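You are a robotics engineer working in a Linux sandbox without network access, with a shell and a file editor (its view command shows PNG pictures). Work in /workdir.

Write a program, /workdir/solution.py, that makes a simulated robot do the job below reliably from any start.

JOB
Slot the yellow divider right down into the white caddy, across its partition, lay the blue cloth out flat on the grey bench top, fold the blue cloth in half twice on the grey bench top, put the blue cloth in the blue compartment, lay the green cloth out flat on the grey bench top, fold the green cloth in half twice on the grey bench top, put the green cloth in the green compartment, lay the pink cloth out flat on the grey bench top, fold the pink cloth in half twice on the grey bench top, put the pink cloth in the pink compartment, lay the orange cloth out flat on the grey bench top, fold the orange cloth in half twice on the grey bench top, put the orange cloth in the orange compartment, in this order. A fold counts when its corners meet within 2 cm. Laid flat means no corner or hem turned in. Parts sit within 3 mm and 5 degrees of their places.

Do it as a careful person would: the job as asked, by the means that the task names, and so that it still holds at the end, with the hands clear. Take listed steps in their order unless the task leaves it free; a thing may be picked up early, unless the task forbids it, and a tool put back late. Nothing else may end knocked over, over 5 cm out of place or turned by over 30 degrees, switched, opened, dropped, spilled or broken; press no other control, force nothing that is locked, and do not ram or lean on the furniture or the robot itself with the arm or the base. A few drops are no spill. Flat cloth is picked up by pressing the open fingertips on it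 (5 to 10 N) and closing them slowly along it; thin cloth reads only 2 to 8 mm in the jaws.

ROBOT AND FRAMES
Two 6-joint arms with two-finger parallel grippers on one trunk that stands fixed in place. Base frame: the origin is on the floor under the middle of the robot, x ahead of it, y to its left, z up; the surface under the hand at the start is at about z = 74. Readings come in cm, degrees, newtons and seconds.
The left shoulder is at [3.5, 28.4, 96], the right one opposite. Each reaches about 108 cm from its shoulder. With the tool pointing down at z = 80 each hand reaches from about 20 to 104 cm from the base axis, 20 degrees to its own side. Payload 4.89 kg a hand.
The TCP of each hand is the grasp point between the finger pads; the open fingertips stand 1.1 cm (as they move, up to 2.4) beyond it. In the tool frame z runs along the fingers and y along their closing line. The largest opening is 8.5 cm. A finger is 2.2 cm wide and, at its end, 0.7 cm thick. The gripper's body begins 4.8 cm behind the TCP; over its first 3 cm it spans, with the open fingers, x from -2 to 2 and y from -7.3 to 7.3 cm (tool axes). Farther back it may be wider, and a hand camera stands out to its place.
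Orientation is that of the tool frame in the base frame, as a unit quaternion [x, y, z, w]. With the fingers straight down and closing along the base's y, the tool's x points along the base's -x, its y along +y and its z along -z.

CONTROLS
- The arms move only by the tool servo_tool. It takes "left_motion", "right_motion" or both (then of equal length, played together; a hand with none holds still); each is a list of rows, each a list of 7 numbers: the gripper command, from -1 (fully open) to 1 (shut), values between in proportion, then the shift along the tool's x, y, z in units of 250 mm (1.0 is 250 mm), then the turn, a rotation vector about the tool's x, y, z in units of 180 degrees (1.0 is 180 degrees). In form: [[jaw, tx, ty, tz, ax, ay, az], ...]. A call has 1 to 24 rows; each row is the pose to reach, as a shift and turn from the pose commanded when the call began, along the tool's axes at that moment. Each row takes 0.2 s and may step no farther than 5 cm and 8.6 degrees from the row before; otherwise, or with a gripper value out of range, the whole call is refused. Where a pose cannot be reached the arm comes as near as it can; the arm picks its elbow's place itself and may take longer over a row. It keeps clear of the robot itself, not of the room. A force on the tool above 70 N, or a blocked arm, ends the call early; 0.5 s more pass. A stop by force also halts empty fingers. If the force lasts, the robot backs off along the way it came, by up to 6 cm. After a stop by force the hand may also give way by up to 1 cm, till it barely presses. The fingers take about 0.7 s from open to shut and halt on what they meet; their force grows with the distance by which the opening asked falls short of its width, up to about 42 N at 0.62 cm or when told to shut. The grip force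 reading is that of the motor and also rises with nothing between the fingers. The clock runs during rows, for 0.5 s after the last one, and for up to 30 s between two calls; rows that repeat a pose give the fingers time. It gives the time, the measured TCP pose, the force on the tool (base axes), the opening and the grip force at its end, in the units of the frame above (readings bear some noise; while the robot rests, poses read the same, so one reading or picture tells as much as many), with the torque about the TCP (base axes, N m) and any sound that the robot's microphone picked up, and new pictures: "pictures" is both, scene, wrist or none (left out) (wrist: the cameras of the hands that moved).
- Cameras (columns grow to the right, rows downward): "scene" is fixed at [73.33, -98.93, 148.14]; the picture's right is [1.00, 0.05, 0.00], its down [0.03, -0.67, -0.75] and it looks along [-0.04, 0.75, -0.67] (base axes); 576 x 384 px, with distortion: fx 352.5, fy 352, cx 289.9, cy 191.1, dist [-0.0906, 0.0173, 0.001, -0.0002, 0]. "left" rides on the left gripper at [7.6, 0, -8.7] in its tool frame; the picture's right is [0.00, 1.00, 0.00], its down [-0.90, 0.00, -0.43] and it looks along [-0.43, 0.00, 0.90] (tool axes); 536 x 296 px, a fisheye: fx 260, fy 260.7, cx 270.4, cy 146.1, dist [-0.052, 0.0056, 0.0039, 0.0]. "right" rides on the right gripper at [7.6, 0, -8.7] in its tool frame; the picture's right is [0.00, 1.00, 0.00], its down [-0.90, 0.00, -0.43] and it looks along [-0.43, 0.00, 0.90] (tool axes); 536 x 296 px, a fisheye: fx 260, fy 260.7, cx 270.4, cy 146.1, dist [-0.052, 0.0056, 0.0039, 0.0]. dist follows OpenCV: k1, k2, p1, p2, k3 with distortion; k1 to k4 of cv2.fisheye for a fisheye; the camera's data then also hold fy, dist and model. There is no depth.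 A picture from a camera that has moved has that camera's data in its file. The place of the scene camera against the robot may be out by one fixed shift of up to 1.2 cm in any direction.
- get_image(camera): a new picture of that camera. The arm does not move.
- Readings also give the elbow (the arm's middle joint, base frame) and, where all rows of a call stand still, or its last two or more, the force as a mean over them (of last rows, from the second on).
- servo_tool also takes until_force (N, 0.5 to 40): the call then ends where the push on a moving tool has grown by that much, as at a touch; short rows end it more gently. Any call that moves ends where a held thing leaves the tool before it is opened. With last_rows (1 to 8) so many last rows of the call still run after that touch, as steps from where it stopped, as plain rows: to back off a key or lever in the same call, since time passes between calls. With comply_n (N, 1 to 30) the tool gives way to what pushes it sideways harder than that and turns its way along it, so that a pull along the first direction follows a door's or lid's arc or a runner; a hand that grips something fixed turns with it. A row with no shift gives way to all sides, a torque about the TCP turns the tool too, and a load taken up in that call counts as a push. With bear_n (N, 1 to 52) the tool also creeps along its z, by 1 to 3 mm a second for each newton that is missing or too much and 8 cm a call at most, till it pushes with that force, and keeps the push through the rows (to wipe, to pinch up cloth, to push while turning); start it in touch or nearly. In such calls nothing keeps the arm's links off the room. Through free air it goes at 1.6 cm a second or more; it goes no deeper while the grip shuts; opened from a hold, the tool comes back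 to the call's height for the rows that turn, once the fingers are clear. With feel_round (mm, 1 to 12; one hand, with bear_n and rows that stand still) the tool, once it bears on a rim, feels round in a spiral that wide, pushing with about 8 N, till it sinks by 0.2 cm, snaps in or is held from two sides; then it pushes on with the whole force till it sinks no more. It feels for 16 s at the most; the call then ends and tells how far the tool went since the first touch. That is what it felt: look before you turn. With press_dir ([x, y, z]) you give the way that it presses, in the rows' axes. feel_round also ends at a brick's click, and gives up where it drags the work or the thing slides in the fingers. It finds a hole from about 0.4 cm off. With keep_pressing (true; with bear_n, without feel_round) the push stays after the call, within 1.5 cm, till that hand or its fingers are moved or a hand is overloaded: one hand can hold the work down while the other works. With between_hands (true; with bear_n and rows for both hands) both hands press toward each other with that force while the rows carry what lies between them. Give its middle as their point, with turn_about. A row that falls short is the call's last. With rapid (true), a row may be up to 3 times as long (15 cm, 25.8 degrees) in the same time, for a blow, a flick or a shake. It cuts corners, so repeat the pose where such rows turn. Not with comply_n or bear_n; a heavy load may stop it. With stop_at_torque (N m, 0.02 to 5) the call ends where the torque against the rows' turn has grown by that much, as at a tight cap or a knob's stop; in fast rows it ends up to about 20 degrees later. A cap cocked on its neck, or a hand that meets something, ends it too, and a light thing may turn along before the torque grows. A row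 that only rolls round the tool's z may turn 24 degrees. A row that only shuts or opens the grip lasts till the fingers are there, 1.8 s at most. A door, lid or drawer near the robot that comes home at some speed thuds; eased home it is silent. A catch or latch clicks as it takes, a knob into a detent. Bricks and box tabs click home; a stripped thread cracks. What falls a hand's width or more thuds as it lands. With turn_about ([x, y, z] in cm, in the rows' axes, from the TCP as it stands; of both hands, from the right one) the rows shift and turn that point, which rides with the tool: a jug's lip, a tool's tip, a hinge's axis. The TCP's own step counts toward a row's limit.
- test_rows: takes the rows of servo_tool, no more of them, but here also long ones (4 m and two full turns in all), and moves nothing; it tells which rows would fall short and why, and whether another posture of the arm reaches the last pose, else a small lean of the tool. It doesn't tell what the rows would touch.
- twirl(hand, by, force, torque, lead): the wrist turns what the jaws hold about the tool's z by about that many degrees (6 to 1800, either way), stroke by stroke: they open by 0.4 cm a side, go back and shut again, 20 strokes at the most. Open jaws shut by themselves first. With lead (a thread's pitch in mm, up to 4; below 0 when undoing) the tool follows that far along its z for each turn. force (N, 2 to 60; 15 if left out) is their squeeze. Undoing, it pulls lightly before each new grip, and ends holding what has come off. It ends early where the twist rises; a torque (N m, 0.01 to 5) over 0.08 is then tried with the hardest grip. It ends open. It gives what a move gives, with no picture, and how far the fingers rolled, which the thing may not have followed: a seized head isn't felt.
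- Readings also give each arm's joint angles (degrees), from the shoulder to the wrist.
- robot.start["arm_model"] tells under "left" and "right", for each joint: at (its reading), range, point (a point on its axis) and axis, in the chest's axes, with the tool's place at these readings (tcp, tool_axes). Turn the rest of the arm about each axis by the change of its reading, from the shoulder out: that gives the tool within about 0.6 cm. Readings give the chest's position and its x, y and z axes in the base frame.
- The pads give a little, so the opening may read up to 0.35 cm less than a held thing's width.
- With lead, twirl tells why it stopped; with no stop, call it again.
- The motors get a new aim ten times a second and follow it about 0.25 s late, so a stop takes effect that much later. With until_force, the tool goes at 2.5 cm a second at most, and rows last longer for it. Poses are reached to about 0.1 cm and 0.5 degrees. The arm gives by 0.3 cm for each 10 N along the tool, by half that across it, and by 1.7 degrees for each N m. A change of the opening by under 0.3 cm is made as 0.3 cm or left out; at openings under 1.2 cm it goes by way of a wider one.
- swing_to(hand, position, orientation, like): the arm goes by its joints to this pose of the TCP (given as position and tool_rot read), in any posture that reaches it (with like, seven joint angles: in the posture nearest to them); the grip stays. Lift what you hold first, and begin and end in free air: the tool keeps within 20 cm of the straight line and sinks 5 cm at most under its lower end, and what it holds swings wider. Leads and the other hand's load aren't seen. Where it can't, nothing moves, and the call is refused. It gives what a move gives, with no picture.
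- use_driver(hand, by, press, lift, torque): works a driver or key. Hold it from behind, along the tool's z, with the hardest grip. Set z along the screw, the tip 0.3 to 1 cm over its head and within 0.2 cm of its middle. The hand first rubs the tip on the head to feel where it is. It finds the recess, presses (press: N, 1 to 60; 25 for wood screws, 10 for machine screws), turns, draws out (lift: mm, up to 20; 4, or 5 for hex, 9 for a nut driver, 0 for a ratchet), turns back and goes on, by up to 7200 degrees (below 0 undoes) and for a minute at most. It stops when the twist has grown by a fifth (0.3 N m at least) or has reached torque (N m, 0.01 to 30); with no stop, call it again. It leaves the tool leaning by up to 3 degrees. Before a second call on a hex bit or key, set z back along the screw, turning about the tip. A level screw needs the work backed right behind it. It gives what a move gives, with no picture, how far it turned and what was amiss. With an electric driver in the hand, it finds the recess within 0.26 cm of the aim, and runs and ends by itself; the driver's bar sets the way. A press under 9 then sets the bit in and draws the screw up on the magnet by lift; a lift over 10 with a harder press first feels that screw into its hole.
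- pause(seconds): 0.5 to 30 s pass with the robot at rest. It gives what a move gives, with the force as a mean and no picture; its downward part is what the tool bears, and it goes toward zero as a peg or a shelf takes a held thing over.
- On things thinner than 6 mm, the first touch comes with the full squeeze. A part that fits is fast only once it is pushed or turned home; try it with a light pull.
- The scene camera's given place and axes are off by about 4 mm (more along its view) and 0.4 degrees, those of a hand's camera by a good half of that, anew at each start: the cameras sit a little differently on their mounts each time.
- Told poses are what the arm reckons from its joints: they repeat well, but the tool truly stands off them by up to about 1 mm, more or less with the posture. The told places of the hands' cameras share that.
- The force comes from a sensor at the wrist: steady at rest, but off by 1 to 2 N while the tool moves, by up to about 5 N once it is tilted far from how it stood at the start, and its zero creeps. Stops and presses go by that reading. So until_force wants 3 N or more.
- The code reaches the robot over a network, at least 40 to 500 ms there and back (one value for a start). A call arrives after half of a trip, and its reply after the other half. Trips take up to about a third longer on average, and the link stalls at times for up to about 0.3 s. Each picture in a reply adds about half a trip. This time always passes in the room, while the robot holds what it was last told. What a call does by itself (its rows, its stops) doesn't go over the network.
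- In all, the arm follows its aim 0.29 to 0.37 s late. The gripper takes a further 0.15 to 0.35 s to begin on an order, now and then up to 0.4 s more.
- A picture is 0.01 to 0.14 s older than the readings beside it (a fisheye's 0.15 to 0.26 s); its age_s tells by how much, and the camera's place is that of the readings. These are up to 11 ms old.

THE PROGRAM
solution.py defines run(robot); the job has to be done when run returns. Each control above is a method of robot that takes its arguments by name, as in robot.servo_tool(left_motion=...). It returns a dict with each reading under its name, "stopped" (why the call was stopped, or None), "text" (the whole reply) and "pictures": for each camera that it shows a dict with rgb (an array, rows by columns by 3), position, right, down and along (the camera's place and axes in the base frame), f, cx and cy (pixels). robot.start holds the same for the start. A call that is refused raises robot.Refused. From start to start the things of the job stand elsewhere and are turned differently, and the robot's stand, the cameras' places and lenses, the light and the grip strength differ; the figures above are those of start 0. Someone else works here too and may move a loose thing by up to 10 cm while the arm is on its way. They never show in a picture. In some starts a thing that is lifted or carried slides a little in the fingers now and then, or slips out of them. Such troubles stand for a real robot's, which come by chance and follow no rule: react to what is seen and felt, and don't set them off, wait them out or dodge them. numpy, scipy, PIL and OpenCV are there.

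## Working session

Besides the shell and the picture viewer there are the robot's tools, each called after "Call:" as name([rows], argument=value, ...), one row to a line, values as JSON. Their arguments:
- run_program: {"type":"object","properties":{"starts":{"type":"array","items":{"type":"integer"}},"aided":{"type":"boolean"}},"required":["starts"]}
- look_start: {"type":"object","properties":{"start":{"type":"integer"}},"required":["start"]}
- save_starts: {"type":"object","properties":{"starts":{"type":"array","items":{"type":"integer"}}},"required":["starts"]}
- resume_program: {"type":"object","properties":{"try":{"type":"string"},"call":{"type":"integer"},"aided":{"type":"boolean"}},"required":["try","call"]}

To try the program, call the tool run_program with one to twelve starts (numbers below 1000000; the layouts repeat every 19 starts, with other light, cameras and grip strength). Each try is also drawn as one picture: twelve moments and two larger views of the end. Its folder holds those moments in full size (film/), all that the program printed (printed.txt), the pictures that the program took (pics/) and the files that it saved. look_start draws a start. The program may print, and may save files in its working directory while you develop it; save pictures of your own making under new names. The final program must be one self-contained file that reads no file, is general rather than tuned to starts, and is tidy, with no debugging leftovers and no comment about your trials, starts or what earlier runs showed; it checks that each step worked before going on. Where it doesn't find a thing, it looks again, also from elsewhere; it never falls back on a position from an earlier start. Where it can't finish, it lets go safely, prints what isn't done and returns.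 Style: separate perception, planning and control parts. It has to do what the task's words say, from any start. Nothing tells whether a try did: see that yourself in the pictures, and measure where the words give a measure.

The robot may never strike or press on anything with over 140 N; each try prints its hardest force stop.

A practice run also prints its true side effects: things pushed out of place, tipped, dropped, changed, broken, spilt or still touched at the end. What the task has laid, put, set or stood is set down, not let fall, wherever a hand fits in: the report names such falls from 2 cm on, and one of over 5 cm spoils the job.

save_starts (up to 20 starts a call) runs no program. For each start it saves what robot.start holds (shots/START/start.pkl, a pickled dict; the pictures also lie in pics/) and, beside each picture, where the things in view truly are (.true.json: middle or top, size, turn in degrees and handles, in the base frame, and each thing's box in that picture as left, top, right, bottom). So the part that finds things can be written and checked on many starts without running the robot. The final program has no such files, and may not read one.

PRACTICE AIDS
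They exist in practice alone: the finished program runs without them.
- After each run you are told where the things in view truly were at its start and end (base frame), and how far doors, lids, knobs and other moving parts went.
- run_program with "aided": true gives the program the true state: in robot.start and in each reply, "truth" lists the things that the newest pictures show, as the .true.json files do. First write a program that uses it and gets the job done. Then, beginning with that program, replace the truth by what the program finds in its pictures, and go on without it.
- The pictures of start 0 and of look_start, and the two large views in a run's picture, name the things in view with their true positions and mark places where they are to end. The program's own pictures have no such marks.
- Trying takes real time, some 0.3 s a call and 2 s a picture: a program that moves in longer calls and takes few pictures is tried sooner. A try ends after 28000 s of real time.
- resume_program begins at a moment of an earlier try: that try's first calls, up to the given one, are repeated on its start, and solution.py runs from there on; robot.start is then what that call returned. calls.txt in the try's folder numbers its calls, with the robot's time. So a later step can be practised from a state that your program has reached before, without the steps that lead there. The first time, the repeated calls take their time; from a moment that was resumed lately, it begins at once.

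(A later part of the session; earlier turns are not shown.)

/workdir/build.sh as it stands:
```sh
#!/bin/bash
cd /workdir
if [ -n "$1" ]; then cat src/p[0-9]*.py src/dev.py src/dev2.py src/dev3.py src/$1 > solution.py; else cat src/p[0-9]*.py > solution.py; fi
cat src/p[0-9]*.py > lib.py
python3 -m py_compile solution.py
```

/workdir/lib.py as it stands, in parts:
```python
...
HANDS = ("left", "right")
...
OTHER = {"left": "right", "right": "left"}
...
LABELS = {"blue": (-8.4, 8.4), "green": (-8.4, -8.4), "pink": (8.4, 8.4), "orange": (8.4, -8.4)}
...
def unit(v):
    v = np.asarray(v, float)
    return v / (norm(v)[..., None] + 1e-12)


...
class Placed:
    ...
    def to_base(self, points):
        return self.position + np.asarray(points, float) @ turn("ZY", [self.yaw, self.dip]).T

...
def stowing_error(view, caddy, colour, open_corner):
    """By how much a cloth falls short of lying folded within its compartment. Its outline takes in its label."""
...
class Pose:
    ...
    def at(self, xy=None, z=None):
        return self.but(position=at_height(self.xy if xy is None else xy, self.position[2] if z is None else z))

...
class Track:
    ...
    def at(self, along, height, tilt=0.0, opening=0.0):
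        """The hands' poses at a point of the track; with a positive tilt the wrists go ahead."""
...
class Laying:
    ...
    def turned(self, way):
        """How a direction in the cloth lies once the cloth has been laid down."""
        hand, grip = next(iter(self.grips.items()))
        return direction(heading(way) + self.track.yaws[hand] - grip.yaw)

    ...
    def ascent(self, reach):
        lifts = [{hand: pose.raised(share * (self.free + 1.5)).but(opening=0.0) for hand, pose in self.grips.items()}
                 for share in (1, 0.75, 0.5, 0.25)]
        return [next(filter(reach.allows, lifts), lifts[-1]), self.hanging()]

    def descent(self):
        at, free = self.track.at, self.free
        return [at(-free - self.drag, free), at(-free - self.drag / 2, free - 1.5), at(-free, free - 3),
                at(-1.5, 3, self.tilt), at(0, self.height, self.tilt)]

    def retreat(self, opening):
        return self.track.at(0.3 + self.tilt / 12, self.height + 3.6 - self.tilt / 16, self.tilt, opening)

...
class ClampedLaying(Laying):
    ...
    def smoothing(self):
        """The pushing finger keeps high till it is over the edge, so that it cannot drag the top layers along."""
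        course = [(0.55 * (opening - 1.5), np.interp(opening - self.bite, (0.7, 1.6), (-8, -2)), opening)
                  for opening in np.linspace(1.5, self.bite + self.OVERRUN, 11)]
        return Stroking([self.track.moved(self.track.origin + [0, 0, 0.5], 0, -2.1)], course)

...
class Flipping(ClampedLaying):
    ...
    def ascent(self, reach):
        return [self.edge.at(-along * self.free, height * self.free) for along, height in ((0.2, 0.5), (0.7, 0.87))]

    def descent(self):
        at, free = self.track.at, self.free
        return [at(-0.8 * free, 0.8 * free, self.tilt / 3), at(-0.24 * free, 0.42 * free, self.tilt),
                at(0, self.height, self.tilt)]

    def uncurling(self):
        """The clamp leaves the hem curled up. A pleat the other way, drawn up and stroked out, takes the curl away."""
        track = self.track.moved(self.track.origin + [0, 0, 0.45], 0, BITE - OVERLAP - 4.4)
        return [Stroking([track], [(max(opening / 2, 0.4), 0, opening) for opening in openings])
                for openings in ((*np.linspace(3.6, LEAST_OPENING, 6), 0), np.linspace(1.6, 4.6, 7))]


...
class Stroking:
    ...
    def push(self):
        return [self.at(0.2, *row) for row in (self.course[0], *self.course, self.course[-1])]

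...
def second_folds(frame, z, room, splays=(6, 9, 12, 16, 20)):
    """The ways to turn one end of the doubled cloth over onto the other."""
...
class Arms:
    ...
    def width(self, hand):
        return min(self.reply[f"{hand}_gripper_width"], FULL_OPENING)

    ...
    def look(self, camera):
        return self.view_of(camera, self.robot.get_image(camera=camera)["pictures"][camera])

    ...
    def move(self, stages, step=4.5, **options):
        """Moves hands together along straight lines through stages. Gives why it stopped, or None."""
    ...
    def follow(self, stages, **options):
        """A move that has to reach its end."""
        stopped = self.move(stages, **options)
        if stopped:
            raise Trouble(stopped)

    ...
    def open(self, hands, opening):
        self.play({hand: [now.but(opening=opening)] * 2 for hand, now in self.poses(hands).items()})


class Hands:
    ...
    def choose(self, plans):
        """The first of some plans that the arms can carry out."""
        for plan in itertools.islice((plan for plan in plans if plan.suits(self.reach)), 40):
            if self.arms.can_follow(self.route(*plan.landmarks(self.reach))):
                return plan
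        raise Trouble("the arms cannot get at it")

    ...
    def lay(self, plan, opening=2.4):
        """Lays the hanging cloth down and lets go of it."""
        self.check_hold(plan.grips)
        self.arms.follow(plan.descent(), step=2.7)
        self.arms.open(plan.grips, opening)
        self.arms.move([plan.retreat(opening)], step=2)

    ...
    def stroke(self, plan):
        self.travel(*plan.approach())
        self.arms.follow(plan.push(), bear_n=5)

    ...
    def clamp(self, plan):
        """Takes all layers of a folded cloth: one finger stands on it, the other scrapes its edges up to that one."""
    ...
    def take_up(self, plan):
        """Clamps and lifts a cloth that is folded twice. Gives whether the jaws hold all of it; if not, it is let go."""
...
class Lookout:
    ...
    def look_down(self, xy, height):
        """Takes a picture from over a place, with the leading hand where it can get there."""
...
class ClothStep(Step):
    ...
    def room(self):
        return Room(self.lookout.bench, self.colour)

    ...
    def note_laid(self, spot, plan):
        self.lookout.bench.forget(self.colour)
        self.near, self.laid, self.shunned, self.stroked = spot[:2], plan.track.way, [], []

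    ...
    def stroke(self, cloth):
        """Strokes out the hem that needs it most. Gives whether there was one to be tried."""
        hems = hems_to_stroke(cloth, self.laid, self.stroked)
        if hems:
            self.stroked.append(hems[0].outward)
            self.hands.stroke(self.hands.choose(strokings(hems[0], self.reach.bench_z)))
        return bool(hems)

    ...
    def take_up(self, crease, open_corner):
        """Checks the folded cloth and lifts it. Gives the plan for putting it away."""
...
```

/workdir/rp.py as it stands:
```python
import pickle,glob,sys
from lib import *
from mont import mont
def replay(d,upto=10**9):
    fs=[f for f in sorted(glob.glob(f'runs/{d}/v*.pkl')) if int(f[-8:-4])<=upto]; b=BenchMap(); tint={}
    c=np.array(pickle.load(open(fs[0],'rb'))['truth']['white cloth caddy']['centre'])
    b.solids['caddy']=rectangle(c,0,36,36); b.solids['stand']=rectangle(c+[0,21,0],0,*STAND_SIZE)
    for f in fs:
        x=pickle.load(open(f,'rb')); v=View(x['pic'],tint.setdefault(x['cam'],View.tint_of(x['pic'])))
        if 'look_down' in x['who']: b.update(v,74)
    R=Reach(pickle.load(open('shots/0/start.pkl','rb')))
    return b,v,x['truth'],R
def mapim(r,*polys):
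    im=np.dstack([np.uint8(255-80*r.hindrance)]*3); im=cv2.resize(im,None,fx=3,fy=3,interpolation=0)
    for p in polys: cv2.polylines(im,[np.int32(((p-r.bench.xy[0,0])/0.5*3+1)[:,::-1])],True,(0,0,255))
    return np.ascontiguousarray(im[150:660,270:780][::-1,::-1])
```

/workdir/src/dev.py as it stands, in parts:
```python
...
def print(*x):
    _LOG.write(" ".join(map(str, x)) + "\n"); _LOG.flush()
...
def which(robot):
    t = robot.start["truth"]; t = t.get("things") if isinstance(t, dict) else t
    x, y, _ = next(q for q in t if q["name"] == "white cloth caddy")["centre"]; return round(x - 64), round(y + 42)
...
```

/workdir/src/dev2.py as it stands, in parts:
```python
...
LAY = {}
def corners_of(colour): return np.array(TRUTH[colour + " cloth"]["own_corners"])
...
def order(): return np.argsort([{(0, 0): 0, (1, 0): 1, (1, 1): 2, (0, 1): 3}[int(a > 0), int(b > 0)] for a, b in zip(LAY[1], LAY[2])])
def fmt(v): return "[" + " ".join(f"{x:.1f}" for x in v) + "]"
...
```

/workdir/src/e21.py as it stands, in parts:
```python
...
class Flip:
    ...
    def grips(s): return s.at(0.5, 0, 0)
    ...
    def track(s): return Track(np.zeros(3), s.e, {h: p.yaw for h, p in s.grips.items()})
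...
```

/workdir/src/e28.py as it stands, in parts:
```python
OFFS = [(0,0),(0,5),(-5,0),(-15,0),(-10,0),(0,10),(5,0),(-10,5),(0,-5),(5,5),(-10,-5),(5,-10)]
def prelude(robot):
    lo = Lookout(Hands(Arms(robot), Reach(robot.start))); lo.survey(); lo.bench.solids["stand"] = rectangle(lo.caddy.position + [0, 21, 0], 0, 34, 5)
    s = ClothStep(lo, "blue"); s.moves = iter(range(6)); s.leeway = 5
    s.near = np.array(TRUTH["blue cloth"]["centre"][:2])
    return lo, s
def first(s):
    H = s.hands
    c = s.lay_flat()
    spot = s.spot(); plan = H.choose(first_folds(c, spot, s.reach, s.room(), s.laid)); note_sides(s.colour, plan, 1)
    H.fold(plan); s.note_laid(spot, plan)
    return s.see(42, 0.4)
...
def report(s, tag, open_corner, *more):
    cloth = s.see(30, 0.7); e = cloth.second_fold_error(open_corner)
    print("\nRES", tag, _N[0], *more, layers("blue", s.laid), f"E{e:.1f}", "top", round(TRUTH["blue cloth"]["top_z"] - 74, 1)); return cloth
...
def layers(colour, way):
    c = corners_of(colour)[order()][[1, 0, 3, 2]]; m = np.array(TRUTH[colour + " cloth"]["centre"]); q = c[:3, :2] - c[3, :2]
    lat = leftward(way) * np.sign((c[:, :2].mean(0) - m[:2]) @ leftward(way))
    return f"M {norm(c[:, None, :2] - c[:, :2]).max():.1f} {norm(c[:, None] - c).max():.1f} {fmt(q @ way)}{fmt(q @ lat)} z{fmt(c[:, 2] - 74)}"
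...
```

View /workdir/v/a.png

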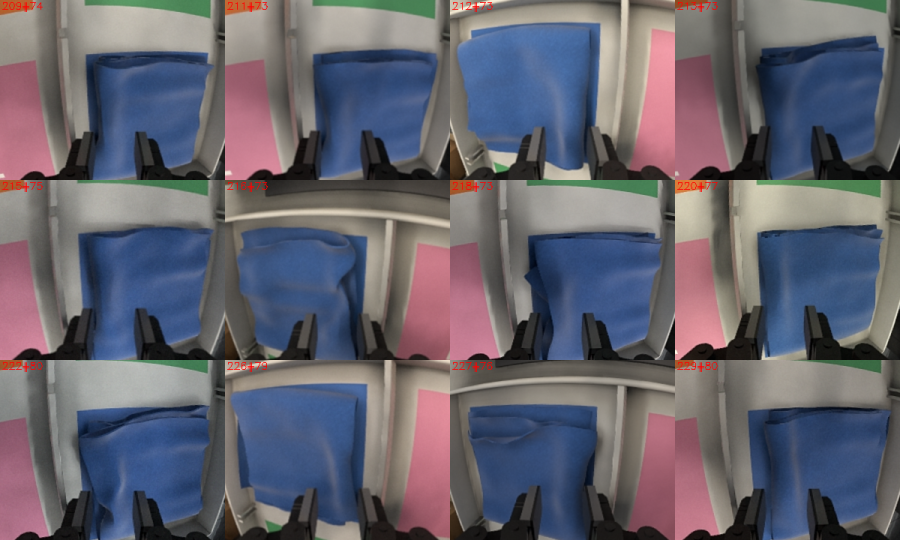

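```bash
cd /workdir; python3 t19.py 4 040_start209:59 040_start211:58 040_start212:58 040_start213:58 040_start215:60 040_start216:58 040_start218:58 040_start220:62 040_start222:65 040_start226:63 040_start227:61 040_start229:65; cat t19.py
```

```text
from rp import *
T=[]
for a in sys.argv[2:]:
    d,ns=a.split(':')
    for n in ns.split(','):
        x=pickle.load(open(f'runs/{d}/v{int(n):04d}.pkl','rb')); v=View(x['pic'],View.tint_of(x['pic']))
        col=[c for c in CLOTHS if c+' cloth' in x['truth']]; p=v.position+v.data['along']*np.array(1.0)*(v.position[2]-74)/-v.data['along'][2]
        t=min((x['truth'][c+' cloth'] for c in col),key=lambda t:norm(np.array(t['centre'])-p)); q=np.array(t['own_corners'])
        h=max(11,norm(q[:,:2]-t['centre'][:2]).max()+2); top=TopView(v,74.6,t['centre'],h,h/150)
        im=np.ascontiguousarray(np.uint8(np.clip(top.rgb/np.percentile(top.rgb,90)*255,0,255))[:,:,::-1])
        for c in q: cv2.circle(im,tuple(np.int32((c[:2]-top.origin)/top.cell)[::-1].tolist()),2,(0,0,255),-1)
        im=np.ascontiguousarray(im[::-1,::-1]); cv2.putText(im,f"{d[-3:]}#{n}",(2,12),0,0.45,(0,0,255),1); T.append(im)
mont(T,'v/a.png',int(sys.argv[1]),1)
```

View /workdir/v/a.png

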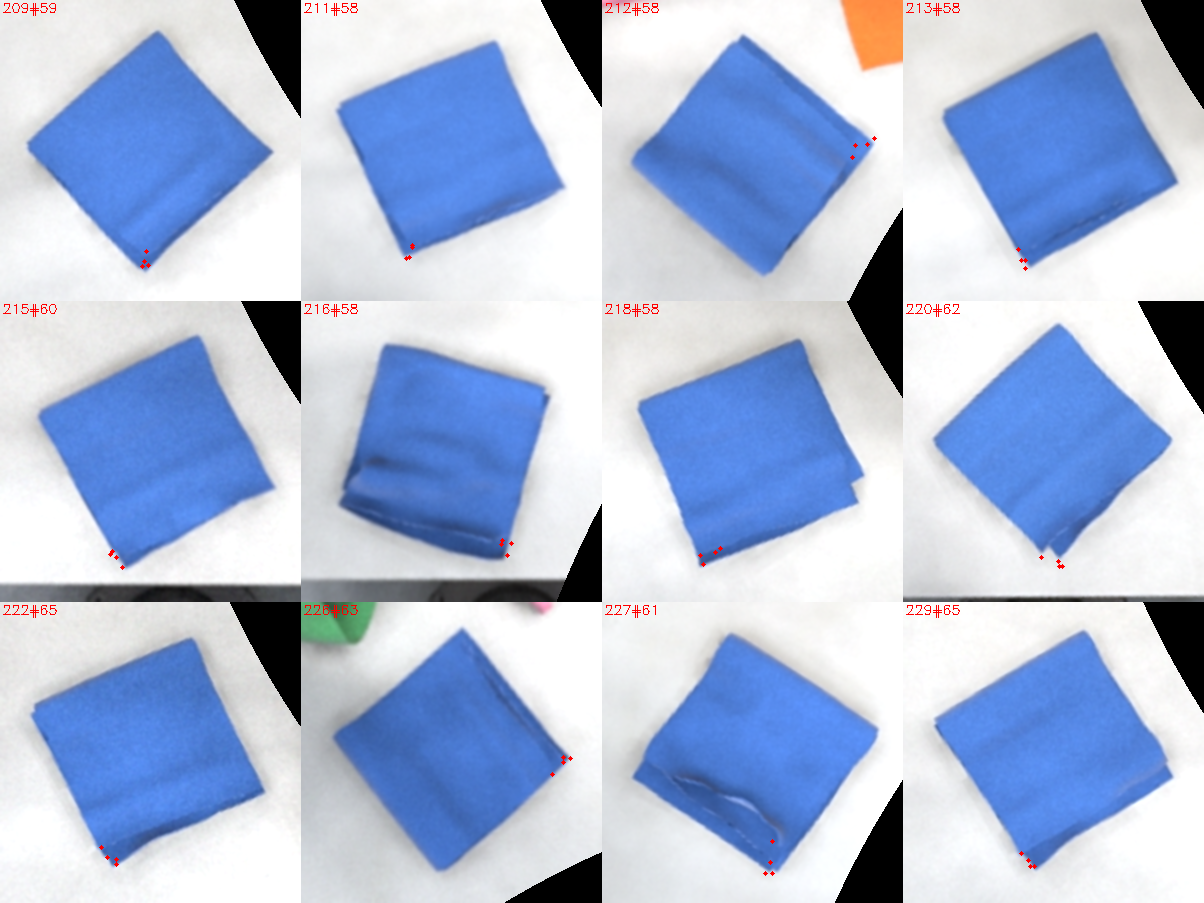

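```bash
cd /workdir && { cat src/eh.txt; cat <<'EOF'
def trial(robot):
    lo, s = prelude(robot); H, A = s.hands, s.arms
    k = OFFS.index(which(robot)); b = (3.6, 4.1)[k % 2]; s.BITES = b,; H.FOUR_LAYERS = 0.12
    doubled = first(s); z = s.reach.bench_z; crease = s.laid
    f = H.choose(second_folds(doubled.frame, z, s.room())); e = f.track.way; LAY[2] = (corners_of("blue")[:, :2] - doubled.middle) @ e
    open_corner = unit(e - crease); oh = min(HANDS, key=lambda h: f.grips[h].xy @ crease)
    H.clamp(f); A.follow(f.ascent(s.reach), step=2.7); w = f"{A.width(oh):.2f}/{A.width(OTHER[oh]):.2f}"; H.lay(f, 2.8); H.stroke(f.smoothing())
    s.note_laid(doubled.middle + 6.4 * e, f)
    p1, p2 = f.uncurling(); H.stroke(p1); A.follow(p2.push(), bear_n=5)
    report(s, "d", open_corner, w, "bot", order()[2])
    plan = s.take_up(crease, open_corner); (hand,) = plan.grips; w0 = A.width(hand)
    A.follow(plan.ascent(s.reach), step=2.7); w = A.width(hand); hem = plan.turned(e)
    top = lambda: round(TRUTH["blue cloth"]["top_z"] - 74, 1); mid = lo.caddy.to_base([*LABELS["blue"], 0])[:2]
    def state(tag): A.look(hand); print("\nRES    ", tag, layers("blue", hem))
    A.follow(plan.descent(), step=2.7); state(f"lay {b} {w0} {w}")
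    end = plan.descent()[-1][hand]; d = -unit(hem + plan.track.way)
    go = lambda *a: A.follow([{hand: end.at(end.xy + x * d)} for x in a for _ in (0, 1)], step=1.2)
    go(1.6); state("push")
    go(-1.1, 0.8, -0.55, 0.35, -0.2, 0); state("wigg")
    A.open(plan.grips, 2.8); A.move([plan.retreat(2.8)], step=2)
    H.stroke(plan.smoothing()); view = lo.look_down(mid, 30)
    E = stowing_error(view, lo.caddy, "blue", plan.turned(open_corner))
    print("\nRES     end ", layers("blue", hem), top(), f"E{E:.1f}", fmt(np.array(TRUTH["blue cloth"]["centre"][:2]) - mid))
EOF
} > src/e29.py && ./build.sh e29.py && python3 mock.py 0 2>&1 | tail -3; grep RES /tmp/mock/log.txt | cut -c1-60
```

```text
clock 174.0
RES d 61 0.60/0.60 bot 2 M 18.0 18.0 [-0.0 12.7 12.7][12.7 1
RES     lay 3.6 0.6 0.6 M 18.0 18.0 [11.0 4.6 -6.4][6.3 17.3
RES     push M 18.0 18.0 [11.0 4.6 -6.4][6.3 17.3 11.0] z[0.
RES     wigg M 18.0 18.0 [11.0 4.6 -6.4][6.3 17.3 11.0] z[0.
RES     end  M 18.0 18.0 [11.0 4.6 -6.4][6.3 17.3 11.0] z[0.
```

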